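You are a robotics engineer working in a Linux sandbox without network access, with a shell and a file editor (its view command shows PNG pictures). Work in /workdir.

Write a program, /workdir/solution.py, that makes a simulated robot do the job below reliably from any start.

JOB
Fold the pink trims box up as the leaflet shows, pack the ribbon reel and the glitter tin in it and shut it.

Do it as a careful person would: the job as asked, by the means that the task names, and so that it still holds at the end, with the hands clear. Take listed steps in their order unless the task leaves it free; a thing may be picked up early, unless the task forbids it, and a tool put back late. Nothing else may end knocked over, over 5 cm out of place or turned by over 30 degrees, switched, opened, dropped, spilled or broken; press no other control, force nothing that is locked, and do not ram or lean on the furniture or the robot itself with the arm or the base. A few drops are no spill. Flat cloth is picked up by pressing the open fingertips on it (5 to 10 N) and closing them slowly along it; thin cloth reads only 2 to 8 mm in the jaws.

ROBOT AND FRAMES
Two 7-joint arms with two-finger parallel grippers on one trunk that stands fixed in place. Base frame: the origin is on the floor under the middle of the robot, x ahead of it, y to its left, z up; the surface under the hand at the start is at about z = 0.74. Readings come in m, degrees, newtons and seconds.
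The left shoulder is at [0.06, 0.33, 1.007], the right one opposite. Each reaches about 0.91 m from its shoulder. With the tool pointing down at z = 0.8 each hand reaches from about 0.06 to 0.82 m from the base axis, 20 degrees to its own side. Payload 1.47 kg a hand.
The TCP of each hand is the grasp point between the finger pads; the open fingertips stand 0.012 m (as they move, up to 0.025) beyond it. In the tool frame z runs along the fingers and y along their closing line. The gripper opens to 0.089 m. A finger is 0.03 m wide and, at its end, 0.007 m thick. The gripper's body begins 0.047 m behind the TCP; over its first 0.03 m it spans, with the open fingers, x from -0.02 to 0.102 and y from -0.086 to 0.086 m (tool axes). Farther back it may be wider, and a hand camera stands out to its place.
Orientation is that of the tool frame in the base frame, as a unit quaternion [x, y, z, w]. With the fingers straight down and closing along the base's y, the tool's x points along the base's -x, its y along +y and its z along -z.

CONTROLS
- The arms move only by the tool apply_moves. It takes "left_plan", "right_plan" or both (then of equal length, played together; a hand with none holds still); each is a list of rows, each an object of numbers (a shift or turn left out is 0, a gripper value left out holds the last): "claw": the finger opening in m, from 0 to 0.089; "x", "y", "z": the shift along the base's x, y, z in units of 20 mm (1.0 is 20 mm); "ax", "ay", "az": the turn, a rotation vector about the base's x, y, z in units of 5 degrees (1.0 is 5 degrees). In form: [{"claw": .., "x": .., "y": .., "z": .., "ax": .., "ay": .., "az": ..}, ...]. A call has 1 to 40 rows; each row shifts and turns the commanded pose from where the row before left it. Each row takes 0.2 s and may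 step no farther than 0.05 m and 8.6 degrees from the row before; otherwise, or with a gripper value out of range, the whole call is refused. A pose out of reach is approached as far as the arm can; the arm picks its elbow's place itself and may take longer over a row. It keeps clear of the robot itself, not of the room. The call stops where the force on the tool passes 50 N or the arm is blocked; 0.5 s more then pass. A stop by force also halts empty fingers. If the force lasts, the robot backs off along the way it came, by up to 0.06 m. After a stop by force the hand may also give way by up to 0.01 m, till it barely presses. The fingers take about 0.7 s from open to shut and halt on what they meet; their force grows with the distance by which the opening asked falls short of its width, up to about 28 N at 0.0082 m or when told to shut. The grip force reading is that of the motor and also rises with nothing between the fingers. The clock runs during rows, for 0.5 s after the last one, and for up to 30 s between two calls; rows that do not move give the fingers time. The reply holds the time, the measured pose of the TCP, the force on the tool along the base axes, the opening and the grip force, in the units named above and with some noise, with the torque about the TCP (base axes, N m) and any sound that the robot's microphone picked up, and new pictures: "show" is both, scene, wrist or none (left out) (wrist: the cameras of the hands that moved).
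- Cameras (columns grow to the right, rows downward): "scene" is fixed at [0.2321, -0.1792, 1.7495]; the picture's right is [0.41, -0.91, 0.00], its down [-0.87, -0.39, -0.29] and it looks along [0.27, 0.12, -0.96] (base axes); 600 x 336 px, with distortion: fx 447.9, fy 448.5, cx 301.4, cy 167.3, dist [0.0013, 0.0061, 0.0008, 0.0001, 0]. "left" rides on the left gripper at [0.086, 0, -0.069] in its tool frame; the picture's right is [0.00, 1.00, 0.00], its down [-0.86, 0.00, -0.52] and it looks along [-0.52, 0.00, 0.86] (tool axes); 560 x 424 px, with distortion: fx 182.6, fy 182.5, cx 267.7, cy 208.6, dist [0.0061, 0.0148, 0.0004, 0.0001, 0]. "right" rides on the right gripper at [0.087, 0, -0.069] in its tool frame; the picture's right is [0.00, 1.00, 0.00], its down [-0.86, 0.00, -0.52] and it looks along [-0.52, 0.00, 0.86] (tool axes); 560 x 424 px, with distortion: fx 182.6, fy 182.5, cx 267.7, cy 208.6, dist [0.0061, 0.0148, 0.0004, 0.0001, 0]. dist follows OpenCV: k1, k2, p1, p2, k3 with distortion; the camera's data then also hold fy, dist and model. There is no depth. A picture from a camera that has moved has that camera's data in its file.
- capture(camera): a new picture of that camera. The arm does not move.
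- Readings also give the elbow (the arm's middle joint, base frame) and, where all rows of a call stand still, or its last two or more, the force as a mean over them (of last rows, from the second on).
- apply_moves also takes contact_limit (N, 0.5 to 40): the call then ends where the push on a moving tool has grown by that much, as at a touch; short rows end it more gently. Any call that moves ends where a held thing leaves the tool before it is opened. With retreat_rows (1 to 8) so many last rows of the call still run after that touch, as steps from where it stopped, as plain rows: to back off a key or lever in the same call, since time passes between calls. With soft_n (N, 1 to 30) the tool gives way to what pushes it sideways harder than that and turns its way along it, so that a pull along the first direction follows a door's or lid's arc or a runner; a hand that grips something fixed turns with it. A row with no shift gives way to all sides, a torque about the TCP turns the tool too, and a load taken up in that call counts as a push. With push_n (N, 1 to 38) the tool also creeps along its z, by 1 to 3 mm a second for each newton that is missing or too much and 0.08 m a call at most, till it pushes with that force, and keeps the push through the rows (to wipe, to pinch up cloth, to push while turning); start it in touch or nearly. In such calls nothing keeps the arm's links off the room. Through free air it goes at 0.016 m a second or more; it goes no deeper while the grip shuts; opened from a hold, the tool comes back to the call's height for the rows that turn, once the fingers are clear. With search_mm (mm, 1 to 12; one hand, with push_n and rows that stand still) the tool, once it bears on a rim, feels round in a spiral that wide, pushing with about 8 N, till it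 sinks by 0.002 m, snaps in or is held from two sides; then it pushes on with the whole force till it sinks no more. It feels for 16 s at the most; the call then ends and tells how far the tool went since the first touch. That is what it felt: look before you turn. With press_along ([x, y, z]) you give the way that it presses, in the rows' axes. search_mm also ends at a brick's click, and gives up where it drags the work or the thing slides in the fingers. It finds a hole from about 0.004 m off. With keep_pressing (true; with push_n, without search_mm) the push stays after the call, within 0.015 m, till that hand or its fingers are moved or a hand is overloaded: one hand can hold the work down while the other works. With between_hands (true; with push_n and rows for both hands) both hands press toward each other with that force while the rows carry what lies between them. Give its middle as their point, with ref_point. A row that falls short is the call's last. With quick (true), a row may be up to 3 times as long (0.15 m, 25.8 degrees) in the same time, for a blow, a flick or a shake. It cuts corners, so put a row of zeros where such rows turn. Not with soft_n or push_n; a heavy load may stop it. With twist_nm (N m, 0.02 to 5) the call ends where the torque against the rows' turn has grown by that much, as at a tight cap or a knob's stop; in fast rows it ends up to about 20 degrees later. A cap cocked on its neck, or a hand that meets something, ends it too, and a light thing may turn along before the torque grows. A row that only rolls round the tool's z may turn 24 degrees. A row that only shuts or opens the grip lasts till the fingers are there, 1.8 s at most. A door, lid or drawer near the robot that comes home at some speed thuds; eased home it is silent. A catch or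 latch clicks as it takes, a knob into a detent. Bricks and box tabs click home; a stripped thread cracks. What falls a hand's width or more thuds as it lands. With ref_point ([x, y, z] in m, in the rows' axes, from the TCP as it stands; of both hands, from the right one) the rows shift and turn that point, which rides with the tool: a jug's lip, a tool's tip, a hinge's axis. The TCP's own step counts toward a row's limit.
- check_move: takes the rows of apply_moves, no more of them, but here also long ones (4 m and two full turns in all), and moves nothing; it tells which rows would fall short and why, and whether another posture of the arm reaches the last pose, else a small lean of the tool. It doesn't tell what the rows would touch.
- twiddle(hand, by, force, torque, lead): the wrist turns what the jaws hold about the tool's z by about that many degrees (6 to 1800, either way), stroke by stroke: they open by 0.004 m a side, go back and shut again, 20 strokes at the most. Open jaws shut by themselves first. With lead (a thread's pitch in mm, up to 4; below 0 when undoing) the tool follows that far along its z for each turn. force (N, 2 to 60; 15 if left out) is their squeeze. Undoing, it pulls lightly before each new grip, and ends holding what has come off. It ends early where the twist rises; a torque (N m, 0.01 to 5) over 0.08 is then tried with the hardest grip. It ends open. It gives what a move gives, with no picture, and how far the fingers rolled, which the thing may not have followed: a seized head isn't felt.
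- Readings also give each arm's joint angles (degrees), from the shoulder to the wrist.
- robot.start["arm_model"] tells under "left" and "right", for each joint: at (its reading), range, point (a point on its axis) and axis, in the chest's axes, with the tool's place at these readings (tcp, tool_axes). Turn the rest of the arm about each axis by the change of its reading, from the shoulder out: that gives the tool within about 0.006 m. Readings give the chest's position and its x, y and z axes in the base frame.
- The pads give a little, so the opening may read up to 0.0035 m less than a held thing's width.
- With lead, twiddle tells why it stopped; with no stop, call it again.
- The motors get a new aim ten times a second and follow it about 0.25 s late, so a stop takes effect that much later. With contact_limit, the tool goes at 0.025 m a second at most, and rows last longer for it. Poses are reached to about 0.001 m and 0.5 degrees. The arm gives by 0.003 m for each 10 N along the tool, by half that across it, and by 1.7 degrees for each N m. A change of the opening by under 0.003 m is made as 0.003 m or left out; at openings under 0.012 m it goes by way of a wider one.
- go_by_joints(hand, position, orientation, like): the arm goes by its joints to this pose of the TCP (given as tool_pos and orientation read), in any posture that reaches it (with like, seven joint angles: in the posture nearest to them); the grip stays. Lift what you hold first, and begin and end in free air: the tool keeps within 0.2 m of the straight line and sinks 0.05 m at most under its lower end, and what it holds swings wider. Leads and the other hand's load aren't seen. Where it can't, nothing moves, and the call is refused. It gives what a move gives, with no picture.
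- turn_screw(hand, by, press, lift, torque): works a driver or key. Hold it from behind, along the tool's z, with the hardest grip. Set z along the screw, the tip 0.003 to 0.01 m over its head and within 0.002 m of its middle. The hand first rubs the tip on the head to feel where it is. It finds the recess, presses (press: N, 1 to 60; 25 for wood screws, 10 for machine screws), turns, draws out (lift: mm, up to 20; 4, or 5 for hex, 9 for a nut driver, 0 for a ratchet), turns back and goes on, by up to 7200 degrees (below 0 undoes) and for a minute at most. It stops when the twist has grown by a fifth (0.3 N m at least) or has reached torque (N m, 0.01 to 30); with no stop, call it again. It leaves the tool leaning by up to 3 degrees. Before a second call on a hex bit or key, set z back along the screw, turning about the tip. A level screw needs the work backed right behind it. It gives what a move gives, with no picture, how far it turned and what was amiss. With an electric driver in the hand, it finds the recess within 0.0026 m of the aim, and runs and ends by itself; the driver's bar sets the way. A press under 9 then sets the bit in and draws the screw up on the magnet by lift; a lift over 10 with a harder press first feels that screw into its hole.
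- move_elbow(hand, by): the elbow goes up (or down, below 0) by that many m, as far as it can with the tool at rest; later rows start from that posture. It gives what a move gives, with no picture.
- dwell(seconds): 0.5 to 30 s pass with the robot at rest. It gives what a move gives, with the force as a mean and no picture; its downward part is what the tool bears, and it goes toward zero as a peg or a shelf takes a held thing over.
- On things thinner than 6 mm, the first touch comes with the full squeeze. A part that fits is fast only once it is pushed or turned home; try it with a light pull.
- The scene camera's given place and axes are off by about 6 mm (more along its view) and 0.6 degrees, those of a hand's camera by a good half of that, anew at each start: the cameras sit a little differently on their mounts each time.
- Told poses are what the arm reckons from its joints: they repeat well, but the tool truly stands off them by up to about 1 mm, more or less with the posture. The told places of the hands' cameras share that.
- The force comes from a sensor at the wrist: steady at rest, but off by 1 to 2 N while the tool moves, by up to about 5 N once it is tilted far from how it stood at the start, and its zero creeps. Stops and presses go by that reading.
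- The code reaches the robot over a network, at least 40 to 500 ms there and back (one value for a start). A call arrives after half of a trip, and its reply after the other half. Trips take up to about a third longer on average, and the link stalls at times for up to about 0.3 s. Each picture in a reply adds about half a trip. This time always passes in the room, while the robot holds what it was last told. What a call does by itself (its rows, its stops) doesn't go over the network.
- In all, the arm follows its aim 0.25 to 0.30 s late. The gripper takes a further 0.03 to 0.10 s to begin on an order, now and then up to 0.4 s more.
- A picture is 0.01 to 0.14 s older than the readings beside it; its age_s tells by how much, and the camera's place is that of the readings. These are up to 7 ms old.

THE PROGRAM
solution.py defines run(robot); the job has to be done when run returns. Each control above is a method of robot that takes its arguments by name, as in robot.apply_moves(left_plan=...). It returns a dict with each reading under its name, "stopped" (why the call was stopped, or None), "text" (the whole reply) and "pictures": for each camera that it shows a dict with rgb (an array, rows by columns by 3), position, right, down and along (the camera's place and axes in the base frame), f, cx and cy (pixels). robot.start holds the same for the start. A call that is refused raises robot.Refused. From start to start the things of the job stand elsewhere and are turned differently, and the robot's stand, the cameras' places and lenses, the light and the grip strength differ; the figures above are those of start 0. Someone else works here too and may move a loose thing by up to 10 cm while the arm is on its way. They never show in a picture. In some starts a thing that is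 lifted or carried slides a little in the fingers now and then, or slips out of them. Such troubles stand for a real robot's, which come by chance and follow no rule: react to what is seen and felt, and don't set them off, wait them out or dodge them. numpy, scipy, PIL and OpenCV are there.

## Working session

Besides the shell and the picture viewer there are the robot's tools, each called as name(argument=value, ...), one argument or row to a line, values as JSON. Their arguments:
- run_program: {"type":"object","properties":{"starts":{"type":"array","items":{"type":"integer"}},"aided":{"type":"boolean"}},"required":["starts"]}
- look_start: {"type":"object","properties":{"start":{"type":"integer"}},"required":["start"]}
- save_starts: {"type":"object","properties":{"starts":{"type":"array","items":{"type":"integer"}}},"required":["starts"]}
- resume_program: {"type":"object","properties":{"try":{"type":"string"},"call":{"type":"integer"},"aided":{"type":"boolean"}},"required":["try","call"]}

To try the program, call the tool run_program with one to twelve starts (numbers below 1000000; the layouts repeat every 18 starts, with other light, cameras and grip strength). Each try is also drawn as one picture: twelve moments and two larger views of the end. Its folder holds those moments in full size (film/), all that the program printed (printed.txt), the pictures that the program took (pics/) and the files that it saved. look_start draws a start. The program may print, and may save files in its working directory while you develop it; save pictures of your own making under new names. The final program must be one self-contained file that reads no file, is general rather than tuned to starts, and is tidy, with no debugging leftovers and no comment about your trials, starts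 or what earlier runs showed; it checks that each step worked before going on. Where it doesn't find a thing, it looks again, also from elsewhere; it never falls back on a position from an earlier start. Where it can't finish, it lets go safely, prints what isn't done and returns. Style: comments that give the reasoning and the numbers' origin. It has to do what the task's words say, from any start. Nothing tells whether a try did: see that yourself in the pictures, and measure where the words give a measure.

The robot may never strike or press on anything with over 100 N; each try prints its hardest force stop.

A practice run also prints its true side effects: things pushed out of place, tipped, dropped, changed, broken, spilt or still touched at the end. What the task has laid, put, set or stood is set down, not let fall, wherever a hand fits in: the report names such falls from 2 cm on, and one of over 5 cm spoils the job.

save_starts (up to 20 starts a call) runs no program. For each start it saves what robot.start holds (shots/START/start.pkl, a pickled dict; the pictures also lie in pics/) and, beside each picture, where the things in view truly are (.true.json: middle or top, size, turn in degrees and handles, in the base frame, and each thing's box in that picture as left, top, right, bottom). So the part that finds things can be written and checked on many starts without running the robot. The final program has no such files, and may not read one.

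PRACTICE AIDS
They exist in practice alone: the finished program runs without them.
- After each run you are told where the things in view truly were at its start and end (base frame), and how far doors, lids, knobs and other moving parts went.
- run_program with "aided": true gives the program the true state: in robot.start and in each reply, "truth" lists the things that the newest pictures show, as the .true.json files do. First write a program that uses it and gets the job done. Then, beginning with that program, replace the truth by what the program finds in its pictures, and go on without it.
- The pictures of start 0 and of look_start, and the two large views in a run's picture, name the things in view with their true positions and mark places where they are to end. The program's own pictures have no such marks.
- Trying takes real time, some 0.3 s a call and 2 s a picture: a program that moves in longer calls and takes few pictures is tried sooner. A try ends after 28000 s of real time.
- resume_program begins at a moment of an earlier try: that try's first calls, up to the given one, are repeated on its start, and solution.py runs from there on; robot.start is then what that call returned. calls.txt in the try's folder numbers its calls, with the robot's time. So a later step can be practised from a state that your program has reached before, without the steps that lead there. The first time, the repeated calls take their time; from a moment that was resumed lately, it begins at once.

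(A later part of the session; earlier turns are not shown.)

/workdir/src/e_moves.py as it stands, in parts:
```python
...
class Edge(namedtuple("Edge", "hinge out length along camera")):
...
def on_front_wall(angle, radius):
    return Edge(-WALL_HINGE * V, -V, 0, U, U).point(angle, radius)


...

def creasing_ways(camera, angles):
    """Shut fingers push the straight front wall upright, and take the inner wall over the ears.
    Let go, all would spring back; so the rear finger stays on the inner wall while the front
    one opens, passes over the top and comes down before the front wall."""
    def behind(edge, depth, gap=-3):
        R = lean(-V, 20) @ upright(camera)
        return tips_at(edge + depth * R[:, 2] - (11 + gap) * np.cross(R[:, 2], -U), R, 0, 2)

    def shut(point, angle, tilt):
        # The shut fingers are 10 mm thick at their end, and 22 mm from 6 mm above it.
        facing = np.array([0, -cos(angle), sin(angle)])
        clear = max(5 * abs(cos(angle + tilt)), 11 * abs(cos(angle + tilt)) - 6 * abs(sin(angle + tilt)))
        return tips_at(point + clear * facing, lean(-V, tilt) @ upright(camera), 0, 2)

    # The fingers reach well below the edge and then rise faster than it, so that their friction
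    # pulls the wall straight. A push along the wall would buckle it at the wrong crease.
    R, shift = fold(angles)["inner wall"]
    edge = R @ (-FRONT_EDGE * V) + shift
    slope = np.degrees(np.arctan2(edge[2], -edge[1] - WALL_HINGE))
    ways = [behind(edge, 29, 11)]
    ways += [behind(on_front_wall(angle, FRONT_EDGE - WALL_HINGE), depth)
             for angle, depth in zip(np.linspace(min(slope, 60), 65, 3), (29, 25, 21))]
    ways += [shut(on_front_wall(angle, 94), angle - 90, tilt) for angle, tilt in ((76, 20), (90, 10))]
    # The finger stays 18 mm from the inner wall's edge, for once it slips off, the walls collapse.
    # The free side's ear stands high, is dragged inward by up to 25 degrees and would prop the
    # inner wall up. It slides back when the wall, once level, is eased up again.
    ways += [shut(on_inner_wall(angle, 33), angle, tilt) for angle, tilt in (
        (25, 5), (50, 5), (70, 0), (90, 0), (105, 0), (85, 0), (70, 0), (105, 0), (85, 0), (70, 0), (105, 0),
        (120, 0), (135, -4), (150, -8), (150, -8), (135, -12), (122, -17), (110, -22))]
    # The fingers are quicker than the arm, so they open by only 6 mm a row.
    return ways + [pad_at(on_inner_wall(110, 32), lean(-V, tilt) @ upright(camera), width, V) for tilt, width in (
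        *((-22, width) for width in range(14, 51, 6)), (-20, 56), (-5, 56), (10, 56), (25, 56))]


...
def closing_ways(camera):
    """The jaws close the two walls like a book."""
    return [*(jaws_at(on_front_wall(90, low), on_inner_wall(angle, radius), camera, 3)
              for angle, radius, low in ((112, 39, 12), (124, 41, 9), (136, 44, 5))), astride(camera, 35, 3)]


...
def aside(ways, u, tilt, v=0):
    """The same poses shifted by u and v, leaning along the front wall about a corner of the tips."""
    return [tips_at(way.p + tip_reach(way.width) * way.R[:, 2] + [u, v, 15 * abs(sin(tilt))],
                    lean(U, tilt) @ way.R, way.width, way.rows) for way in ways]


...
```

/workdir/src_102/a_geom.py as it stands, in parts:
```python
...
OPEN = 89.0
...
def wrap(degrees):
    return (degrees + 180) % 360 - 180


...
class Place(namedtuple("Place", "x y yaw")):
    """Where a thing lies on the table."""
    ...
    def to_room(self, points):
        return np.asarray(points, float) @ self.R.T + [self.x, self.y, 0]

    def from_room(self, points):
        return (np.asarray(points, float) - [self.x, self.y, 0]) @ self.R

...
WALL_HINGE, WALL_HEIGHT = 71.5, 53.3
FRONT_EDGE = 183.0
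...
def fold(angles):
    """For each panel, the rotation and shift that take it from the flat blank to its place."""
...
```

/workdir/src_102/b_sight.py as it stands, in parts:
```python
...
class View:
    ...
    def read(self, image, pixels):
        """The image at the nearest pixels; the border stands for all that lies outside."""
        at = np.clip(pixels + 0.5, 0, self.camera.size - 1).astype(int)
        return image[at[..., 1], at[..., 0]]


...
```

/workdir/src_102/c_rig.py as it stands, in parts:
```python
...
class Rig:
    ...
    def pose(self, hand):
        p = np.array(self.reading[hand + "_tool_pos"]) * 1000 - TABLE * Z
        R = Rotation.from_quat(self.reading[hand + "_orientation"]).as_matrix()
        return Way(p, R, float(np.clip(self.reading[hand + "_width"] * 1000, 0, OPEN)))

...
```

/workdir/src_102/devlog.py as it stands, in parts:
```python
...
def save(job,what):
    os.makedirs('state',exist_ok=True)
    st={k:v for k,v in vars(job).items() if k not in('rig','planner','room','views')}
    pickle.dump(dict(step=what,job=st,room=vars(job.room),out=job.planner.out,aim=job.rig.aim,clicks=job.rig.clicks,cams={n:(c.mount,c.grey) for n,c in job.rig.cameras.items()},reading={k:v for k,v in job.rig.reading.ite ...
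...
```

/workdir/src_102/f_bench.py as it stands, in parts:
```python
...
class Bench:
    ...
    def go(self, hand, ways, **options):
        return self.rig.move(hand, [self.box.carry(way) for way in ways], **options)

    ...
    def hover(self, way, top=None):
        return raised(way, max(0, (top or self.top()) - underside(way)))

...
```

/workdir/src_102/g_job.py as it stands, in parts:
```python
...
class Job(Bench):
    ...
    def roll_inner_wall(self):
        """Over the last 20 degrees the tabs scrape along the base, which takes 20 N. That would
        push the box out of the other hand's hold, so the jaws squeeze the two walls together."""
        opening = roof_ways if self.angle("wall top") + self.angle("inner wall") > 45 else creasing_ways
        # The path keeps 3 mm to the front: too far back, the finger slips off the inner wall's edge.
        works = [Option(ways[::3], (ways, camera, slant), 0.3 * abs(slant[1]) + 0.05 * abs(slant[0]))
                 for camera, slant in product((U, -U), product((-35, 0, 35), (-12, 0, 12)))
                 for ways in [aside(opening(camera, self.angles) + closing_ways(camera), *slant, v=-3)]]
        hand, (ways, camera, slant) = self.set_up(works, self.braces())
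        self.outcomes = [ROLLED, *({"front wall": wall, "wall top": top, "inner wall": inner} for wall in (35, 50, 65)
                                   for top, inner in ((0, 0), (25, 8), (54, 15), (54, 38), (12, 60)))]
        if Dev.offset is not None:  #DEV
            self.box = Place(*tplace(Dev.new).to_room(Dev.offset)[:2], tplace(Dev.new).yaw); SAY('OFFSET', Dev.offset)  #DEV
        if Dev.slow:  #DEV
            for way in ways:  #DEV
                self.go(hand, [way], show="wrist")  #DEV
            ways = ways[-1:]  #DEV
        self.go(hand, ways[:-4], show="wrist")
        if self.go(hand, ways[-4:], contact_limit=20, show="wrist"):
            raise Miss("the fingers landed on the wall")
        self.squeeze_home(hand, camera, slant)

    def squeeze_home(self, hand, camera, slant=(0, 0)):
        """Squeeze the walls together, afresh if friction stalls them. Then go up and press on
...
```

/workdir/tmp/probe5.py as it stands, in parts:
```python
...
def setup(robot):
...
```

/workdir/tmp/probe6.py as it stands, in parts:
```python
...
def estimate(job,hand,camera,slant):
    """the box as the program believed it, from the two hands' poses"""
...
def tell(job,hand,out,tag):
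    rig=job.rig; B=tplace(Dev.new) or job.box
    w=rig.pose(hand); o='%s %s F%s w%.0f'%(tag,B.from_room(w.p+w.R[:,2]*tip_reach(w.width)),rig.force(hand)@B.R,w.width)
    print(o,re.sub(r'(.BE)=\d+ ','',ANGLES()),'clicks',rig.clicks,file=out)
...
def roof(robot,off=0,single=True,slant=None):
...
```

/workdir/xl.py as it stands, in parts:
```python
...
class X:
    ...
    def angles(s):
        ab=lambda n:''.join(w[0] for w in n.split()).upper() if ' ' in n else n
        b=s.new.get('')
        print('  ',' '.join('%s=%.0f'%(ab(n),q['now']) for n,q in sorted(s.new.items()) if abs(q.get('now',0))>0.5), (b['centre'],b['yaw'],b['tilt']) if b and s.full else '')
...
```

resume_program(
  try="103_start527",
  call=223,
  aided=true,
)

```text
start 527: the program ran to its end; ended at 529 s after 13 calls; force stops 0; side effects: trims box roll is still touched; trims box right side is still touched; picture: runs/108_start527/film.png
truly, at the start (base frame, m): pink trims box middle [0.46, -0.197, 0.741], turned -34.0 degrees; ribbon reel middle [0.433, 0.257, 0.755], turned -150.0 degrees; pink trims box inside top [0.461, -0.196, 0.743], turned -34.0 degrees; glitter tin middle [0.478, 0.179, 0.754], turned -150.0 degrees; pink trims box left side middle [0.362, -0.131, 0.741], turned to -0.0 degrees (shut 90.0, open 0.0); pink trims box back wall middle [0.515, -0.116, 0.741], turned to -0.0 degrees (shut 90.0, open 0.0); pink trims box front wall middle [0.405, -0.278, 0.741], turned to -0.0 degrees (shut 90.0, open 0.0); pink trims box left back ear middle [0.417, -0.05, 0.741], turned to 0.0 degrees (shut 90.0, open 0.0); pink trims box left front ear middle [0.308, -0.212, 0.741], turned to -0.0 degrees (shut 90.0, open 0.0); pink trims box wall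 top middle [0.388, -0.303, 0.741], turned to -0.0 degrees (shut 90.0, open 0.0); ribbon board middle [0.456, 0.218, 0.743], turned -150.0 degrees; pink trims box right side middle [0.558, -0.263, 0.741], turned to -0.0 degrees (shut 90.0, open 0.0); pink trims box inner wall middle [0.372, -0.328, 0.741], turned to 0.0 degrees (shut 90.0, open 0.0); pink trims box right back ear middle [0.613, -0.182, 0.741], turned to 0.0 degrees (shut 90.0, open 0.0); pink trims box right front ear middle [0.503, -0.344, 0.741], turned to -0.0 degrees (shut 90.0, open 0.0); pink trims box lid middle [0.567, -0.039, 0.741], turned to 0.0 degrees (shut 90.0, open 0.0)
truly, at the end (base frame, m): pink trims box middle [0.462, -0.195, 0.742], turned -1.0 degrees; ribbon reel middle [0.433, 0.257, 0.755], turned -150.0 degrees; pink trims box inside top [0.462, -0.193, 0.743], turned -1.0 degrees; glitter tin middle [0.478, 0.179, 0.754], turned -150.0 degrees; pink trims box right side middle [0.553, -0.197, 0.768], turned to 89.9 degrees (shut 90.0, open 0.0); pink trims box wall top middle [0.46, -0.264, 0.795], turned to 81.6 degrees (shut 90.0, open 0.0); pink trims box right back ear middle [0.526, -0.13, 0.768], turned to 92.8 degrees (shut 90.0, open 0.0); pink trims box left front ear middle [0.398, -0.262, 0.769], turned to 89.6 degrees (shut 90.0, open 0.0); pink trims box inner wall middle [0.46, -0.26, 0.769], turned to 97.6 degrees (shut 90.0, open 0.0); pink trims box front wall middle [0.46, -0.267, 0.768], turned to 89.5 degrees (shut 90.0, open 0.0); pink trims box left side middle [0.37, -0.193, 0.768], turned to 88.8 degrees (shut 90.0, open 0.0); pink trims box right front ear middle [0.522, -0.265, 0.768], turned to 89.6 degrees (shut 90.0, open 0.0); pink trims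 box back wall middle [0.464, -0.097, 0.742], turned to -0.2 degrees (shut 90.0, open 0.0); pink trims box left back ear middle [0.401, -0.127, 0.769], turned to 93.3 degrees (shut 90.0, open 0.0); pink trims box right lid wing middle [0.573, -0.003, 0.742], turned to 0.1 degrees (shut 90.0, open 0.0); pink trims box lid middle [0.466, -0.004, 0.742], turned to 0.1 degrees (shut 90.0, open 0.0)
truly, parts that move: pink trims box left side turns from 90 (shut) to 0 (open) degrees: -0 at the start, -0 to 90.3 on the way, 88.8 at the end; pink trims box back wall turns from 90 (shut) to 0 (open) degrees: -0 at the start, -0.2 to -0 on the way, -0.2 at the end; pink trims box front wall turns from 90 (shut) to 0 (open) degrees: -0 at the start, -0 to 89.9 on the way, 89.5 at the end; pink trims box left back ear turns from 90 (shut) to 0 (open) degrees: 0 at the start, 0 to 93.5 on the way, 93.3 at the end; pink trims box left front ear turns from 90 (shut) to 0 (open) degrees: -0 at the start, -0 to 92.8 on the way, 89.6 at the end; pink trims box wall top turns from 90 (shut) to 0 (open) degrees: -0 at the start, -0 to 98 on the way, 81.6 at the end; pink trims box right side turns from 90 (shut) to 0 (open) degrees: -0 at the start, -0 to 90 on the way, 89.9 at the end; pink trims box inner wall turns from 90 (shut) to 0 (open) degrees: 0 at the start, 0 to 108.4 on the way, 97.6 at the end
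right [1. 0. 0.] (-35, 0) tip [ -35.5 -173.1  128. ] want [ -35.  -173.2   35.1] FW=35 IW=1 LBE=94 LFE=79 LS=72 RBE=93 RFE=85 RS=90 WT=6 Place(x=np.float64(461.62603350346126), y=np.float64(-195.39613934969998), yaw=np.float64(-1.1829461345792116)) holder [91.5 30.8 46.3]
```

```bash
cd /workdir && cat > solution.py <<'EOF'
import sys; sys.path.insert(0,'/workdir/tmp')
from probe6 import *
def run(robot): roof(robot)
EOF
```

```text
(no output)
```

resume_program(
  try="103_start527",
  call=244,
  aided=true,
)

```text
start 527: the program ran to its end; ended at 576 s after 19 calls; force stops 0; side effects: trims box front is still touched; trims box left side is still touched; picture: runs/109_start527/film.png
truly, at the start (base frame, m): pink trims box middle [0.46, -0.197, 0.741], turned -34.0 degrees; ribbon reel middle [0.433, 0.257, 0.755], turned -150.0 degrees; pink trims box inside top [0.461, -0.196, 0.743], turned -34.0 degrees; glitter tin middle [0.478, 0.179, 0.754], turned -150.0 degrees; pink trims box left side middle [0.362, -0.131, 0.741], turned to -0.0 degrees (shut 90.0, open 0.0); pink trims box back wall middle [0.515, -0.116, 0.741], turned to -0.0 degrees (shut 90.0, open 0.0); pink trims box front wall middle [0.405, -0.278, 0.741], turned to -0.0 degrees (shut 90.0, open 0.0); pink trims box left back ear middle [0.417, -0.05, 0.741], turned to 0.0 degrees (shut 90.0, open 0.0); pink trims box left front ear middle [0.308, -0.212, 0.741], turned to -0.0 degrees (shut 90.0, open 0.0); pink trims box wall top middle [0.388, -0.303, 0.741], turned to -0.0 degrees (shut 90.0, open 0.0); ribbon board middle [0.456, 0.218, 0.743], turned -150.0 degrees; pink trims box right side middle [0.558, -0.263, 0.741], turned to -0.0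 degrees (shut 90.0, open 0.0); pink trims box inner wall middle [0.372, -0.328, 0.741], turned to 0.0 degrees (shut 90.0, open 0.0); pink trims box right back ear middle [0.613, -0.182, 0.741], turned to 0.0 degrees (shut 90.0, open 0.0); pink trims box right front ear middle [0.503, -0.344, 0.741], turned to -0.0 degrees (shut 90.0, open 0.0); pink trims box lid middle [0.567, -0.039, 0.741], turned to 0.0 degrees (shut 90.0, open 0.0)
truly, at the end (base frame, m): pink trims box middle [0.464, -0.194, 0.742], turned -2.0 degrees; ribbon reel middle [0.433, 0.257, 0.755], turned -150.0 degrees; pink trims box right front ear middle [0.53, -0.268, 0.774], turned to 81.0 degrees (shut 90.0, open 0.0); pink trims box left side middle [0.372, -0.191, 0.769], turned to 89.8 degrees (shut 90.0, open 0.0); pink trims box front wall middle [0.461, -0.279, 0.765], turned to 60.0 degrees (shut 90.0, open 0.0); pink trims box inner wall middle [0.462, -0.267, 0.806], turned to 54.5 degrees (shut 90.0, open 0.0); pink trims box wall top middle [0.461, -0.291, 0.791], turned to 39.9 degrees (shut 90.0, open 0.0); pink trims box left back ear middle [0.403, -0.126, 0.768], turned to 93.5 degrees (shut 90.0, open 0.0); pink trims box right side middle [0.561, -0.197, 0.768], turned to 77.8 degrees (shut 90.0, open 0.0); pink trims box left front ear middle [0.4, -0.261, 0.769], turned to 87.8 degrees (shut 90.0, open 0.0); pink trims box back wall middle [0.467, -0.096, 0.742], turned to 0.1 degrees (shut 90.0, open 0.0); pink trims box right back ear middle [0.534, -0.129, 0.774], turned to 92.7 degrees (shut 90.0, open 0.0); pink trims box left lid wing middle [0.362, 0.004, 0.742], turned to 0.2 degrees (shut 90.0, open 0.0); pink trims box lid middle [0.469, -0.003, 0.742],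 turned to 0.0 degrees (shut 90.0, open 0.0); pink trims box right lid wing middle [0.576, -0.003, 0.742], turned to 0.2 degrees (shut 90.0, open 0.0); pink trims box lid flap middle [0.472, 0.086, 0.742], turned to 0.0 degrees (shut 90.0, open 0.0)
truly, parts that move: pink trims box left side turns from 90 (shut) to 0 (open) degrees: -0 at the start, -0 to 90.8 on the way, 89.8 at the end; pink trims box back wall turns from 90 (shut) to 0 (open) degrees: -0 at the start, -0.5 to 0.1 on the way, 0.1 at the end; pink trims box front wall turns from 90 (shut) to 0 (open) degrees: -0 at the start, -0 to 82.7 on the way, 60 at the end; pink trims box left back ear turns from 90 (shut) to 0 (open) degrees: 0 at the start, 0 to 93.5 on the way, 93.5 at the end; pink trims box left front ear turns from 90 (shut) to 0 (open) degrees: -0 at the start, -0 to 97.4 on the way, 87.8 at the end; pink trims box wall top turns from 90 (shut) to 0 (open) degrees: -0 at the start, -0 to 93.3 on the way, 39.9 at the end; pink trims box right side turns from 90 (shut) to 0 (open) degrees: -0 at the start, -0 to 92 on the way, 77.8 at the end; pink trims box inner wall turns from 90 (shut) to 0 (open) degrees: 0 at the start, 0 to 95.1 on the way, 54.5 at the end
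right [1. 0. 0.] (35, 12) tip [  34.7 -104.7  185.7] want [  35.  -116.7   66.9] FW=47 IW=5 LBE=94 LFE=87 LS=90 RBE=93 RFE=79 RS=78 WT=45 Place(x=np.float64(463.6687359838901), y=np.float64(-194.24663256992906), yaw=np.float64(-1.9518898992610567)) holder [-91.8  26.8  48.6]
```

```bash
cd /workdir && cp tmp/final_102.py solution.py; cat tmp/last.txt
```

```text
== whole 0
17 [-34.4 -35.4  51. ] F[0.6 0.2 4.1] w0 FW=89 IW=10 LFE=93 LS=89 RFE=90 RS=90 WT=90 clicks 0
18 [-34.6 -36.8  44. ] F[-0.3  1.5  6.5] w0 FW=90 IW=16 LFE=92 LS=90 RFE=90 RS=90 WT=98 clicks 0
19 [-34.1 -39.3  37.2] F[-1.6  1.6  6.6] w0 FW=90 IW=32 LFE=91 LS=90 RFE=90 RS=90 WT=98 clicks 0
32 [-35.2 -61.3  54.9] F[0.1 2.3 1.1] w56 FW=86 IW=30 LFE=89 LS=88 RFE=89 RS=90 WT=84 clicks 0
-4 [-35.6 -60.6  34. ] F[-0.   1.4  1.1] w56 FW=85 IW=29 LFE=89 LS=88 RFE=89 RS=90 WT=83 clicks 0
False [-34.4 -57.5   7.3] F[-0.7  0.8  4.4] w35 FW=89 IW=57 LFE=90 LS=90 RFE=90 RS=90 WT=97 clicks 0
end [-34.6 -68.6  56.7] F[-1.  -0.3  1.3] w0 FW=90 IW=98 LFE=90 LS=89 RFE=90 RS=90 WT=82 clicks 2
== roof 0 (35, 12)
0 [  35.2 -104.4   85.5] F[-0.2 -0.3 -0.4] w89 FW=47 IW=5 LFE=87 LS=90 RFE=79 RS=78 WT=45 clicks 0
1 [ 34.7 -75.6  51.3] F[-0.4 -0.7 -0.4] w89 FW=46 IW=6 LFE=87 LS=90 RFE=79 RS=78 WT=46 clicks 0
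2 [ 34.6 -68.1  60. ] F[-0.5 -0.4 -1. ] w89 FW=49 IW=6 LFE=87 LS=90 RFE=79 RS=78 WT=45 clicks 0
3 [ 34.7 -60.8  65.9] F[-0.3 -1.  -1.2] w89 FW=60 IW=6 LFE=88 LS=90 RFE=80 RS=76 WT=45 clicks 0
4 [ 34.8 -52.5  70.2] F[-0.1 -1.3 -1.4] w89 FW=71 IW=6 LFE=89 LS=90 RFE=84 RS=75 WT=45 clicks 0
5 [ 34.6 -43.9  71.6] F[ 0.5 -2.5 -1. ] w89 FW=83 IW=6 LFE=89 LS=90 RFE=88 RS=75 WT=44 clicks 0
6 [ 34.1 -67.6  65.8] F[-5.8 -9.5 15.8] w76 FW=68 IW=7 LFE=88 LS=90 RFE=83 RS=75 WT=52 clicks 0
7 [ 34.6 -63.   51.9] F[-1.6 -7.9  8.2] w70 FW=62 IW=12 LFE=88 LS=90 RFE=82 RS=75 WT=75 clicks 0
8 [ 34.9 -61.4  39.5] F[ 0.8 -6.3  7. ] w65 FW=58 IW=18 LFE=88 LS=90 RFE=92 RS=83 WT=87 clicks 0
False [ 34.3 -61.3  36.3] F[-1.1 -3.8  8.4] w63 FW=57 IW=18 LFE=88 LS=90 RFE=96 RS=88 WT=93 clicks 0
False [ 34.6 -59.   32.9] F[-2.  -0.9 13. ] w60 FW=61 IW=47 LFE=92 LS=90 RFE=100 RS=90 WT=70 clicks 0
False [ 34.8 -57.6  29.2] F[-2.4  2.8 17.8] w56 FW=65 IW=79 LFE=92 LS=90 RFE=100 RS=91 WT=41 clicks 0
False [ 32.6 -62.5  18.3] F[-5.7 -3.3 14.5] w57 FW=71 IW=92 LFE=97 LS=91 RFE=104 RS=92 WT=27 clicks 0
the inner wall did not come home [ 32.8 -63.6  21.3] F[-0.2 -0.5 -0.8] w70 FW=69 IW=95 LFE=88 LS=90 RFE=89 RS=91 WT=25 clicks 0
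```

```bash
cd /workdir && awk '{if (NR>1 && $2-p>6) print $0, $2-p; p=$2}' runs/102_start513/calls.txt | tr '\n' ';'; echo; python - <<'EOF'
from PIL import Image,ImageDraw
import glob
fs=sorted(glob.glob('runs/102_start513/pics/*.png'))
fs=[f for f in fs if 215<=int(f.split('/')[-1][:3])<=345]
print([f.split('/')[-1] for f in fs])
m=Image.new('RGB',(5*384,4*270))
for i,f in enumerate(fs[:20]):
    im=Image.open(f).convert('RGB')
    im=im.crop((250,110,420,230)).resize((384,270)) if 'scene' in f else im.crop((60,40,500,350)).resize((384,270))
    ImageDraw.Draw(im).text((3,3),f.split('/')[-1],fill='yellow'); m.paste(im,((i%5)*384,(i//5)*270))
m.save('m.png')
EOF
```

```text
21 55.7 s go_by_joints 6.9;25 65.1 s go_by_joints 6.3;45 115.3 s dwell 12.8;90 222.5 s dwell 12.8;244 567.0 s apply_moves 8.8;271 629.2 s apply_moves 8.8;399 912.7 s dwell 10.7;496 1124.3 s dwell 30.8;497 1155.0 s dwell 30.7;498 1170.7 s dwell 15.7;499 1178.7 s apply_moves 8;512 1213.2 s go_by_joints 11.2;
['221_scene.png', '224_right.png', '228_right.png', '235_left.png', '251_scene.png', '254_right.png', '258_left.png', '268_scene.png', '270_right.png', '274_right.png', '280_left.png', '295_scene.png', '298_right.png', '302_right.png', '308_left.png', '328_scene.png', '331_right.png', '335_left.png', '344_scene.png']
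```

View /workdir/m.png

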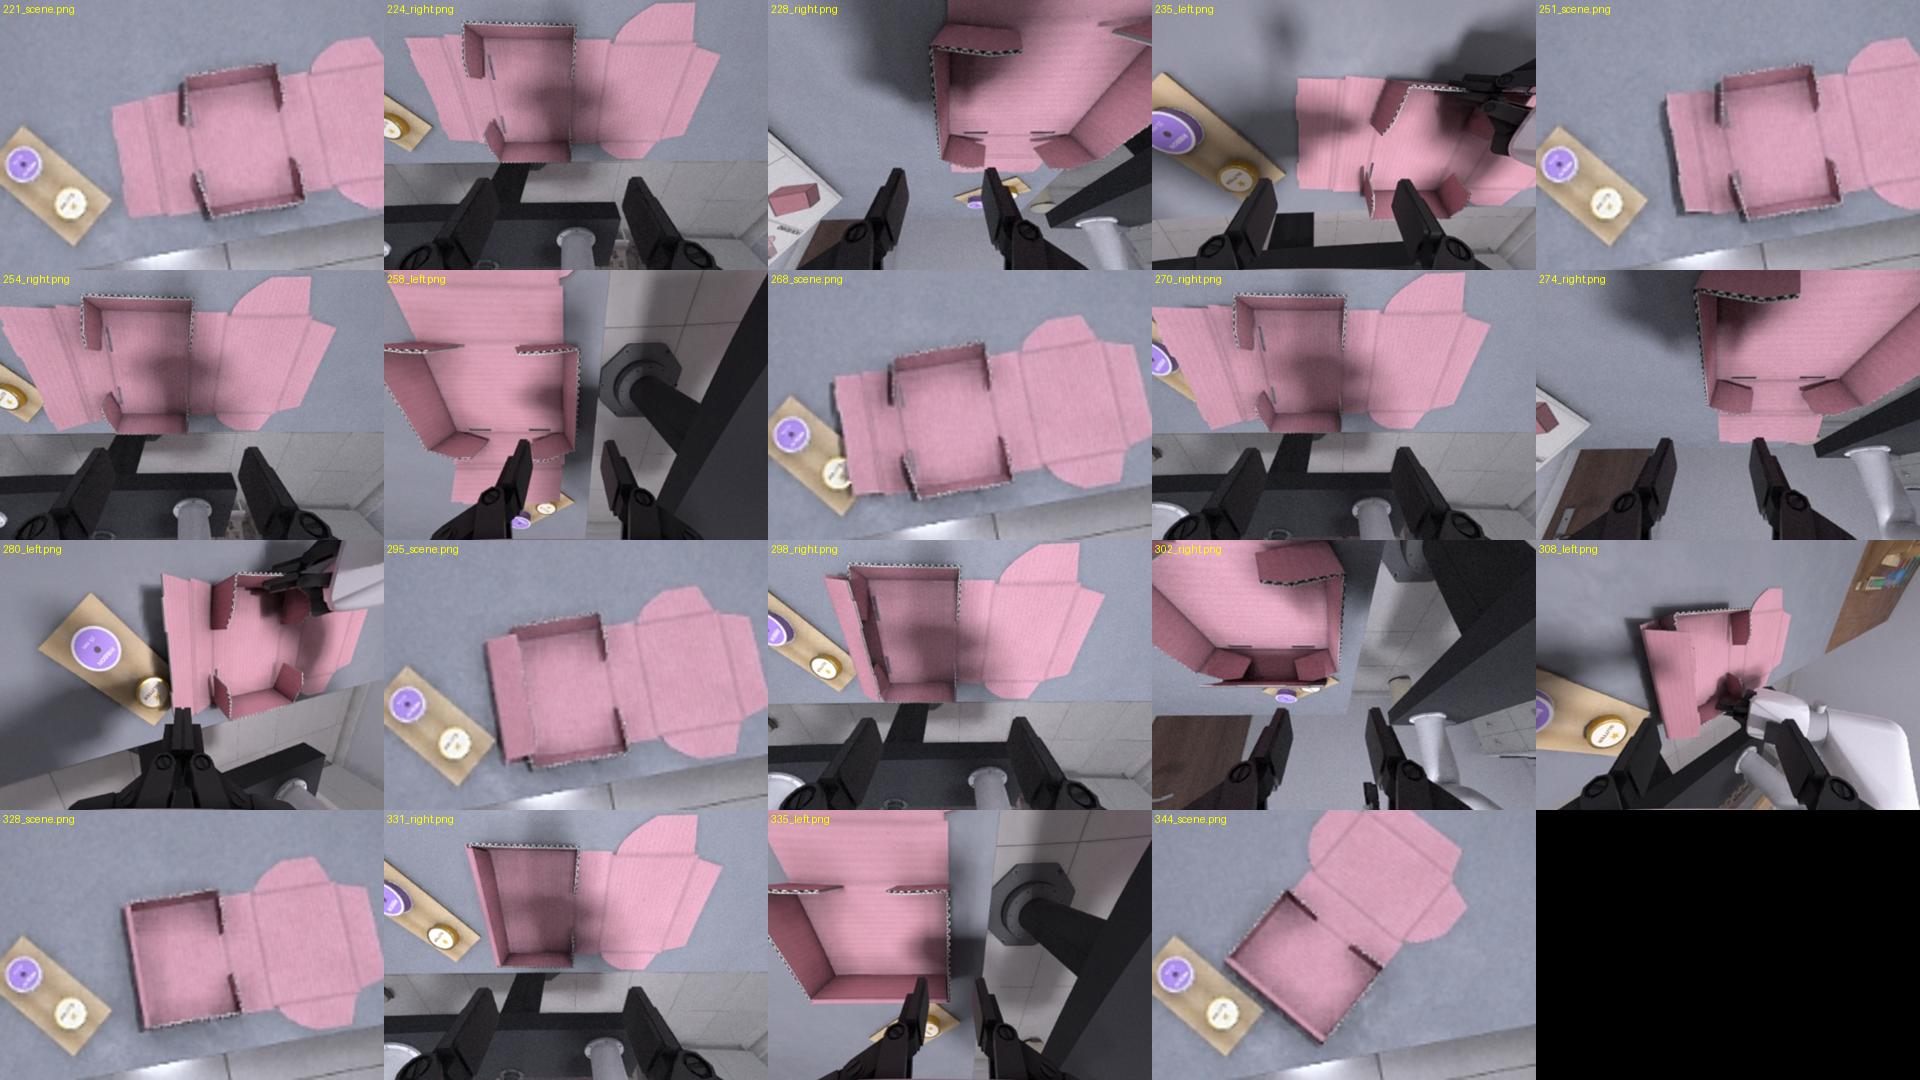

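```bash
cd /workdir && python - <<'EOF'
p='src/e_moves.py'; s=open(p).read()
old=s[s.index("    # The fingers reach well below the edge"):s.index("    # The finger stays 18 mm")]
new='''    def outer_face(wall, distance):
        R, shift = fold({**angles, "front wall": wall})["inner wall"]
        return R @ (-distance * V) + shift

    wall, bend = angles["front wall"], wall_bend(angles)
    if bend < 35:
        # The fingers reach well below the edge and then rise faster than it, so that their friction
        # pulls the wall straight. A push along the wall would buckle it at the wrong crease.
        edge = outer_face(wall, FRONT_EDGE)
        slope = np.degrees(np.arctan2(edge[2], -edge[1] - WALL_HINGE))
        ways = [behind(edge, 29, 11)]
        ways += [behind(on_front_wall(angle, FRONT_EDGE - WALL_HINGE), depth)
                 for angle, depth in zip(np.linspace(min(slope, 60), 65, 3), (29, 25, 21))]
        ways += [shut(on_front_wall(angle, 94), angle - 90, tilt) for angle, tilt in ((76, 20), (90, 10))]
    else:
        # A half creased wall is pushed 10 mm above its creases, where they have little to bear.
        ways = [shut(outer_face(angle, 142), angle + bend - 90, 10) for angle in np.linspace(wall - 15, 96, 6)]
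'''
s=s.replace(old,new)
s=s.replace('''        (120, 0), (135, -4), (150, -8), (150, -8), (135, -12), (122, -17), (110, -22))]
''','''        (120, 0), (135, -4), (150, -8), (150, -8), (135, -12), (122, -17), (110, -22)) if angle > bend + 5]
''')
s=s.replace('''def creasing_ways(camera, angles):''','''def wall_bend(angles):
    return angles.get("wall top", 0) + angles.get("inner wall", 0)


def creasing_ways(camera, angles):''')
open(p,'w').write(s)
EOF
cat >> tmp/probe6.py <<'EOF'

def half(robot,off=0,single=8):
    job,hand,camera,slant=setup(robot); slant=(35,12)
    out=open('/workdir/tmp/last.txt','a',buffering=1); print('== half',off,file=out)
    job.box=Place(*job.box.to_room([0,off,0])[:2],job.box.yaw)
    ways=aside(creasing_ways(camera,job.angles)+closing_ways(camera),*slant,v=-3)
    job.go(hand,[job.hover(ways[0],150)._replace(rows=5)])
    cuts=(*range(1,single+1),15,18,-4) if single else (-4,)
    try:
        for a,b in zip((0,*cuts),cuts): job.go(hand,ways[a:b],show='wrist'); tell(job,hand,out,b)
        t=job.go(hand,ways[-4:],contact_limit=20,show='wrist'); tell(job,hand,out,t)
        job.squeeze_home(hand,camera,slant); tell(job,hand,out,'end')
    except Miss as m: tell(job,hand,out,m)
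EOF
rm tmp/last.txt; cat > solution.py <<'EOF'
import sys; sys.path.insert(0,'/workdir/tmp')
from probe6 import *
def run(robot): half(robot)
EOF
```

```text
(no output)
```

resume_program(
  try="103_start527",
  call=244,
  aided=true,
)

```text
start 527: the program ran to its end; ended at 581 s after 20 calls; force stops 0; side effects: trims box left side is still touched; trims box right front ear is still touched; picture: runs/110_start527/film.png
truly, at the start (base frame, m): pink trims box middle [0.46, -0.197, 0.741], turned -34.0 degrees; ribbon reel middle [0.433, 0.257, 0.755], turned -150.0 degrees; pink trims box inside top [0.461, -0.196, 0.743], turned -34.0 degrees; glitter tin middle [0.478, 0.179, 0.754], turned -150.0 degrees; pink trims box left side middle [0.362, -0.131, 0.741], turned to -0.0 degrees (shut 90.0, open 0.0); pink trims box back wall middle [0.515, -0.116, 0.741], turned to -0.0 degrees (shut 90.0, open 0.0); pink trims box front wall middle [0.405, -0.278, 0.741], turned to -0.0 degrees (shut 90.0, open 0.0); pink trims box left back ear middle [0.417, -0.05, 0.741], turned to 0.0 degrees (shut 90.0, open 0.0); pink trims box left front ear middle [0.308, -0.212, 0.741], turned to -0.0 degrees (shut 90.0, open 0.0); pink trims box wall top middle [0.388, -0.303, 0.741], turned to -0.0 degrees (shut 90.0, open 0.0); ribbon board middle [0.456, 0.218, 0.743], turned -150.0 degrees; pink trims box right side middle [0.558, -0.263, 0.741], turned to -0.0 degrees (shut 90.0, open 0.0); pink trims box inner wall middle [0.372, -0.328, 0.741], turned to 0.0 degrees (shut 90.0, open 0.0); pink trims box right back ear middle [0.613, -0.182, 0.741], turned to 0.0 degrees (shut 90.0, open 0.0); pink trims box right front ear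 middle [0.503, -0.344, 0.741], turned to -0.0 degrees (shut 90.0, open 0.0); pink trims box lid middle [0.567, -0.039, 0.741], turned to 0.0 degrees (shut 90.0, open 0.0)
truly, at the end (base frame, m): pink trims box middle [0.464, -0.194, 0.742], turned -2.0 degrees; ribbon reel middle [0.433, 0.257, 0.755], turned -150.0 degrees; pink trims box inside top [0.464, -0.192, 0.743], turned -2.0 degrees; pink trims box left side middle [0.373, -0.191, 0.769], turned to 89.7 degrees (shut 90.0, open 0.0); pink trims box right front ear middle [0.532, -0.26, 0.774], turned to 98.8 degrees (shut 90.0, open 0.0); pink trims box left back ear middle [0.404, -0.126, 0.768], turned to 93.4 degrees (shut 90.0, open 0.0); pink trims box inner wall middle [0.461, -0.299, 0.78], turned to 29.2 degrees (shut 90.0, open 0.0); pink trims box front wall middle [0.461, -0.292, 0.748], turned to 13.1 degrees (shut 90.0, open 0.0); pink trims box wall top middle [0.46, -0.316, 0.757], turned to 88.4 degrees (shut 90.0, open 0.0); pink trims box right side middle [0.562, -0.197, 0.767], turned to 75.7 degrees (shut 90.0, open 0.0); pink trims box left front ear middle [0.399, -0.266, 0.768], turned to 79.3 degrees (shut 90.0, open 0.0); pink trims box back wall middle [0.467, -0.096, 0.742], turned to -0.1 degrees (shut 90.0, open 0.0); pink trims box right back ear middle [0.536, -0.129, 0.775], turned to 92.7 degrees (shut 90.0, open 0.0); pink trims box left lid wing middle [0.363, 0.004, 0.742], turned to 0.2 degrees (shut 90.0, open 0.0); pink trims box lid middle [0.47, -0.003, 0.742], turned to 0.1 degrees (shut 90.0, open 0.0); pink trims box right lid wing middle [0.577, -0.003, 0.742], turned to 0.2 degrees (shut 90.0, open 0.0)
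truly, parts that move: pink trims box left side turns from 90 (shut) to 0 (open) degrees: -0 at the start, -0 to 90.4 on the way, 89.7 at the end; pink trims box back wall turns from 90 (shut) to 0 (open) degrees: -0 at the start, -0.4 to -0 on the way, -0.1 at the end; pink trims box front wall turns from 90 (shut) to 0 (open) degrees: -0 at the start, -0 to 60.7 on the way, 13.1 at the end; pink trims box left back ear turns from 90 (shut) to 0 (open) degrees: 0 at the start, 0 to 93.5 on the way, 93.4 at the end; pink trims box left front ear turns from 90 (shut) to 0 (open) degrees: -0 at the start, -0 to 110.2 on the way, 79.3 at the end; pink trims box wall top turns from 90 (shut) to 0 (open) degrees: -0 at the start, -0 to 156.2 on the way, 88.4 at the end; pink trims box right side turns from 90 (shut) to 0 (open) degrees: -0 at the start, -0 to 81.6 on the way, 75.7 at the end; pink trims box inner wall turns from 90 (shut) to 0 (open) degrees: 0 at the start, 0 to 58.9 on the way, 29.2 at the end
right [1. 0. 0.] (35, 12) tip [  34.7 -104.7  185.7] want [  35.  -134.8   48.1] FW=47 IW=5 LBE=94 LFE=87 LS=90 RBE=93 RFE=79 RS=78 WT=45 Place(x=np.float64(463.6687359838901), y=np.float64(-194.24663256992906), yaw=np.float64(-1.9518898992610567)) holder [-91.8  26.8  48.6]
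```

```bash
cd /workdir && cp tmp/final_102.py solution.py; cat tmp/last.txt; sed -n 236,252p runs/102_start513/calls.txt | tr '\n' ';'
```

```text
== half 0
1 [  37.4 -136.9   59.9] F[-0.1  0.1 -0.3] w89 FW=47 IW=5 LFE=87 LS=90 RFE=79 RS=78 WT=45 clicks 0
2 [  37.  -123.9   72.2] F[-0.4 -0.  -0.6] w89 FW=47 IW=5 LFE=87 LS=90 RFE=79 RS=78 WT=45 clicks 0
3 [  37.3 -108.7   80.4] F[-0.4  0.1 -0.3] w89 FW=47 IW=5 LFE=87 LS=90 RFE=79 RS=78 WT=45 clicks 0
4 [ 37.4 -91.1  84.9] F[-0.5  0.2 -0.5] w89 FW=47 IW=5 LFE=87 LS=90 RFE=79 RS=78 WT=45 clicks 0
5 [ 37.5 -74.2  85.1] F[-0.5  0.3 -0.6] w89 FW=47 IW=5 LFE=87 LS=90 RFE=79 RS=78 WT=45 clicks 0
6 [ 37.3 -59.1  82.9] F[-0.1 -0.6 -0.3] w89 FW=48 IW=5 LFE=87 LS=90 RFE=79 RS=78 WT=46 clicks 0
7 [ 37.2 -39.8  88.2] F[-0.2 -0.4 -0.1] w89 FW=61 IW=5 LFE=88 LS=90 RFE=80 RS=76 WT=46 clicks 0
8 [ 37.  -35.   74.2] F[ 0.7 -0.9  1.8] w89 FW=59 IW=8 LFE=88 LS=90 RFE=80 RS=76 WT=64 clicks 0
15 [ 37.5 -35.4  66.2] F[-0.8 -0.4  3.4] w89 FW=54 IW=10 LFE=87 LS=90 RFE=79 RS=75 WT=79 clicks 0
18 [ 37.1 -45.   47.5] F[-3.2 -1.7  6.1] w89 FW=41 IW=12 LFE=86 LS=90 RFE=85 RS=82 WT=98 clicks 0
-4 [ 36.7 -71.9  39.9] F[ 1.8 -4.8  4.4] w57 FW=14 IW=11 LFE=98 LS=90 RFE=97 RS=80 WT=135 clicks 0
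False [ 33.3 -63.9  12.8] F[-2.6 -1.1  8.4] w35 IW=16 LFE=110 LS=90 RFE=106 RS=79 WT=156 clicks 0
end [ 34.1 -68.1  45.6] F[-0.8  0.2  0.5] w0 FW=13 IW=29 LFE=79 LS=90 RFE=99 RS=76 WT=88 clicks 0
236 545.6 s capture;237 546.9 s apply_moves;238 549.5 s apply_moves;239 552.5 s apply_moves;240 553.9 s apply_moves;241 556.8 s go_by_joints;242 557.1 s capture;243 558.2 s apply_moves;244 567.0 s apply_moves;245 570.5 s apply_moves;246 574.3 s apply_moves;247 575.7 s apply_moves;248 578.6 s apply_moves;249 580.6 s apply_moves;250 583.1 s apply_moves;251 585.1 s apply_moves;252 588.1 s go_by_joints;
```

```bash
cd /workdir && python - <<'EOF'
p='tmp/probe6.py'; s=open(p).read()
s=s.replace("job,hand,camera,slant=setup(robot); slant=(35,12)","job,hand,camera,slant=setup(robot); slant=(35,12); job.rig.aim[hand]=job.rig.aim[hand]._replace(width=OPEN)")
open(p,'w').write(s)
EOF
rm tmp/last.txt; cat > solution.py <<'EOF'
import sys; sys.path.insert(0,'/workdir/tmp')
from probe6 import *
def run(robot): half(robot)
EOF
```

```text
(no output)
```

resume_program(
  try="103_start527",
  call=244,
  aided=true,
)

```text
start 527: the program ran to its end; ended at 580 s after 20 calls; force stops 0; side effects: trims box roll is still touched; trims box left side is still touched; picture: runs/111_start527/film.png
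truly, at the start (base frame, m): pink trims box middle [0.46, -0.197, 0.741], turned -34.0 degrees; ribbon reel middle [0.433, 0.257, 0.755], turned -150.0 degrees; pink trims box inside top [0.461, -0.196, 0.743], turned -34.0 degrees; glitter tin middle [0.478, 0.179, 0.754], turned -150.0 degrees; pink trims box left side middle [0.362, -0.131, 0.741], turned to -0.0 degrees (shut 90.0, open 0.0); pink trims box back wall middle [0.515, -0.116, 0.741], turned to -0.0 degrees (shut 90.0, open 0.0); pink trims box front wall middle [0.405, -0.278, 0.741], turned to -0.0 degrees (shut 90.0, open 0.0); pink trims box left back ear middle [0.417, -0.05, 0.741], turned to 0.0 degrees (shut 90.0, open 0.0); pink trims box left front ear middle [0.308, -0.212, 0.741], turned to -0.0 degrees (shut 90.0, open 0.0); pink trims box wall top middle [0.388, -0.303, 0.741], turned to -0.0 degrees (shut 90.0, open 0.0); ribbon board middle [0.456, 0.218, 0.743], turned -150.0 degrees; pink trims box right side middle [0.558, -0.263, 0.741], turned to -0.0 degrees (shut 90.0, open 0.0); pink trims box inner wall middle [0.372, -0.328, 0.741], turned to 0.0 degrees (shut 90.0, open 0.0); pink trims box right back ear middle [0.613, -0.182, 0.741], turned to 0.0 degrees (shut 90.0, open 0.0); pink trims box right front ear middle [0.503, -0.344, 0.741], turned to -0.0 degrees (shut 90.0, open 0.0); pink trims box lid middle [0.567, -0.039, 0.741], turned to 0.0 degrees (shut 90.0, open 0.0)
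truly, at the end (base frame, m): pink trims box middle [0.464, -0.194, 0.742], turned -2.0 degrees; ribbon reel middle [0.433, 0.257, 0.755], turned -150.0 degrees; pink trims box inside top [0.464, -0.192, 0.743], turned -2.0 degrees; pink trims box left side middle [0.372, -0.191, 0.768], turned to 89.9 degrees (shut 90.0, open 0.0); pink trims box wall top middle [0.462, -0.262, 0.795], turned to 83.0 degrees (shut 90.0, open 0.0); pink trims box left back ear middle [0.404, -0.126, 0.768], turned to 93.4 degrees (shut 90.0, open 0.0); pink trims box right front ear middle [0.524, -0.264, 0.769], turned to 89.6 degrees (shut 90.0, open 0.0); pink trims box inner wall middle [0.462, -0.259, 0.769], turned to 96.2 degrees (shut 90.0, open 0.0); pink trims box front wall middle [0.462, -0.266, 0.768], turned to 89.5 degrees (shut 90.0, open 0.0); pink trims box left front ear middle [0.4, -0.26, 0.768], turned to 89.6 degrees (shut 90.0, open 0.0); pink trims box right side middle [0.556, -0.197, 0.768], turned to 88.8 degrees (shut 90.0, open 0.0); pink trims box back wall middle [0.467, -0.096, 0.742], turned to -0.0 degrees (shut 90.0, open 0.0); pink trims box right back ear middle [0.529, -0.129, 0.769], turned to 92.6 degrees (shut 90.0, open 0.0); pink trims box left lid wing middle [0.363, 0.004, 0.742], turned to 0.2 degrees (shut 90.0, open 0.0); pink trims box lid middle [0.47, -0.003, 0.742], turned to 0.0 degrees (shut 90.0, open 0.0); pink trims box right lid wing middle [0.577, -0.003, 0.742], turned to 0.4 degrees (shut 90.0, open 0.0)
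truly, parts that move: pink trims box left side turns from 90 (shut) to 0 (open) degrees: -0 at the start, -0 to 90.1 on the way, 89.9 at the end; pink trims box back wall turns from 90 (shut) to 0 (open) degrees: -0 at the start, -0.1 to -0 on the way, -0 at the end; pink trims box front wall turns from 90 (shut) to 0 (open) degrees: -0 at the start, -0 to 90.5 on the way, 89.5 at the end; pink trims box left back ear turns from 90 (shut) to 0 (open) degrees: 0 at the start, 0 to 93.5 on the way, 93.4 at the end; pink trims box left front ear turns from 90 (shut) to 0 (open) degrees: -0 at the start, -0 to 90.1 on the way, 89.6 at the end; pink trims box wall top turns from 90 (shut) to 0 (open) degrees: -0 at the start, -0 to 97.2 on the way, 83 at the end; pink trims box right side turns from 90 (shut) to 0 (open) degrees: -0 at the start, -0 to 90 on the way, 88.8 at the end; pink trims box inner wall turns from 90 (shut) to 0 (open) degrees: 0 at the start, 0 to 108.4 on the way, 96.2 at the end
right [1. 0. 0.] (35, 12) tip [  34.7 -104.7  185.7] want [  35.  -134.8   48.1] FW=47 IW=5 LBE=94 LFE=87 LS=90 RBE=93 RFE=79 RS=78 WT=45 Place(x=np.float64(463.6687359838901), y=np.float64(-194.24663256992906), yaw=np.float64(-1.9518898992610567)) holder [-91.8  26.8  48.6]
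```

```bash
cd /workdir && cp tmp/final_102.py solution.py; cat tmp/last.txt
```

```text
== half 0
1 [  34.4 -134.7   47.9] F[-0.3 -0.  -0.3] w0 FW=47 IW=5 LFE=87 LS=90 RFE=79 RS=78 WT=45 clicks 0
2 [  34.5 -122.    60.5] F[-0.3 -0.  -0.8] w0 FW=47 IW=5 LFE=87 LS=90 RFE=79 RS=78 WT=45 clicks 0
3 [  34.4 -106.8   69.1] F[-0.4 -0.2 -0.4] w0 FW=55 IW=5 LFE=87 LS=90 RFE=79 RS=77 WT=45 clicks 0
4 [ 34.3 -89.9  74. ] F[-0.3 -0.3 -0.1] w0 FW=65 IW=5 LFE=88 LS=90 RFE=82 RS=76 WT=47 clicks 0
5 [ 34.4 -73.1  73.6] F[-0.4 -0.8 -0.3] w0 FW=77 IW=6 LFE=89 LS=90 RFE=86 RS=75 WT=51 clicks 0
6 [ 34.3 -57.9  71.3] F[-0.7 -1.2  1.3] w0 FW=88 IW=6 LFE=90 LS=90 RFE=101 RS=76 WT=53 clicks 0
7 [ 34.3 -41.5  76.4] F[-0.7 -1.1  0.9] w0 FW=89 IW=8 LFE=90 LS=90 RFE=103 RS=78 WT=58 clicks 0
8 [ 34.2 -35.5  63.5] F[-1.2 -1.1  4.5] w0 FW=90 IW=12 LFE=90 LS=90 RFE=108 RS=85 WT=72 clicks 0
15 [ 35.3 -35.1  54.9] F[0.2 0.9 3.8] w0 FW=86 IW=14 LFE=89 LS=90 RFE=90 RS=89 WT=88 clicks 0
18 [ 35.3 -42.2  34.3] F[-1.5  2.9  4.6] w0 FW=88 IW=44 LFE=90 LS=90 RFE=90 RS=90 WT=97 clicks 0
-4 [ 34.6 -61.2  37.2] F[-1.3  0.6  1.2] w56 FW=85 IW=31 LFE=89 LS=90 RFE=89 RS=88 WT=82 clicks 0
False [ 35.9 -57.3  10.7] F[-0.6  1.8  2.7] w34 FW=89 IW=56 LFE=90 LS=90 RFE=90 RS=90 WT=97 clicks 0
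end [ 35.  -67.9  59.2] F[-0.9 -0.4  1.1] w0 FW=90 IW=96 LFE=90 LS=90 RFE=90 RS=89 WT=83 clicks 2
```

```bash
cd /workdir && python - <<'EOF'
p='src/g_job.py'; s=open(p).read()
old='opening = roof_ways if self.angle("wall top") + self.angle("inner wall") > 45 else creasing_ways'
assert old in s
s=s.replace(old,'opening = roof_ways if wall_bend(self.angles) > 70 else creasing_ways')
open(p,'w').write(s)
p='tmp/probe6.py'; s=open(p).read()
s+='''
def believed(robot,cuts=(17,20,32,-4)):
    job,hand,camera,slant=setup(robot); B=job.box
    E,t=estimate(job,hand,camera,slant); w=job.rig.pose(hand)
    out=open('/workdir/tmp/last.txt','a',buffering=1)
    ways=aside(creasing_ways(camera,job.angles)+closing_ways(camera),*slant,v=-3)
    print('== slant',slant,'camera',camera,'holder tip',t,'est err',B.from_room([E.x,E.y,0]),wrap(E.yaw-B.yaw),'work err',(B.from_room(w.p)-ways[0].p)[:2],file=out)
    job.box=E
    try:
        for a,b in zip((0,*cuts),cuts): job.go(hand,ways[a:b],show='both'); tell(job,hand,out,b)
        t=job.go(hand,ways[-4:],contact_limit=20,show='both'); tell(job,hand,out,t)
        job.squeeze_home(hand,camera,slant); tell(job,hand,out,'end')
    except Miss as m: tell(job,hand,out,m)
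'''
open(p,'w').write(s)
EOF
rm tmp/last.txt; cat > solution.py <<'EOF'
import sys; sys.path.insert(0,'/workdir/tmp')
from probe6 import *
def run(robot): believed(robot)
EOF
```

```text
(no output)
```

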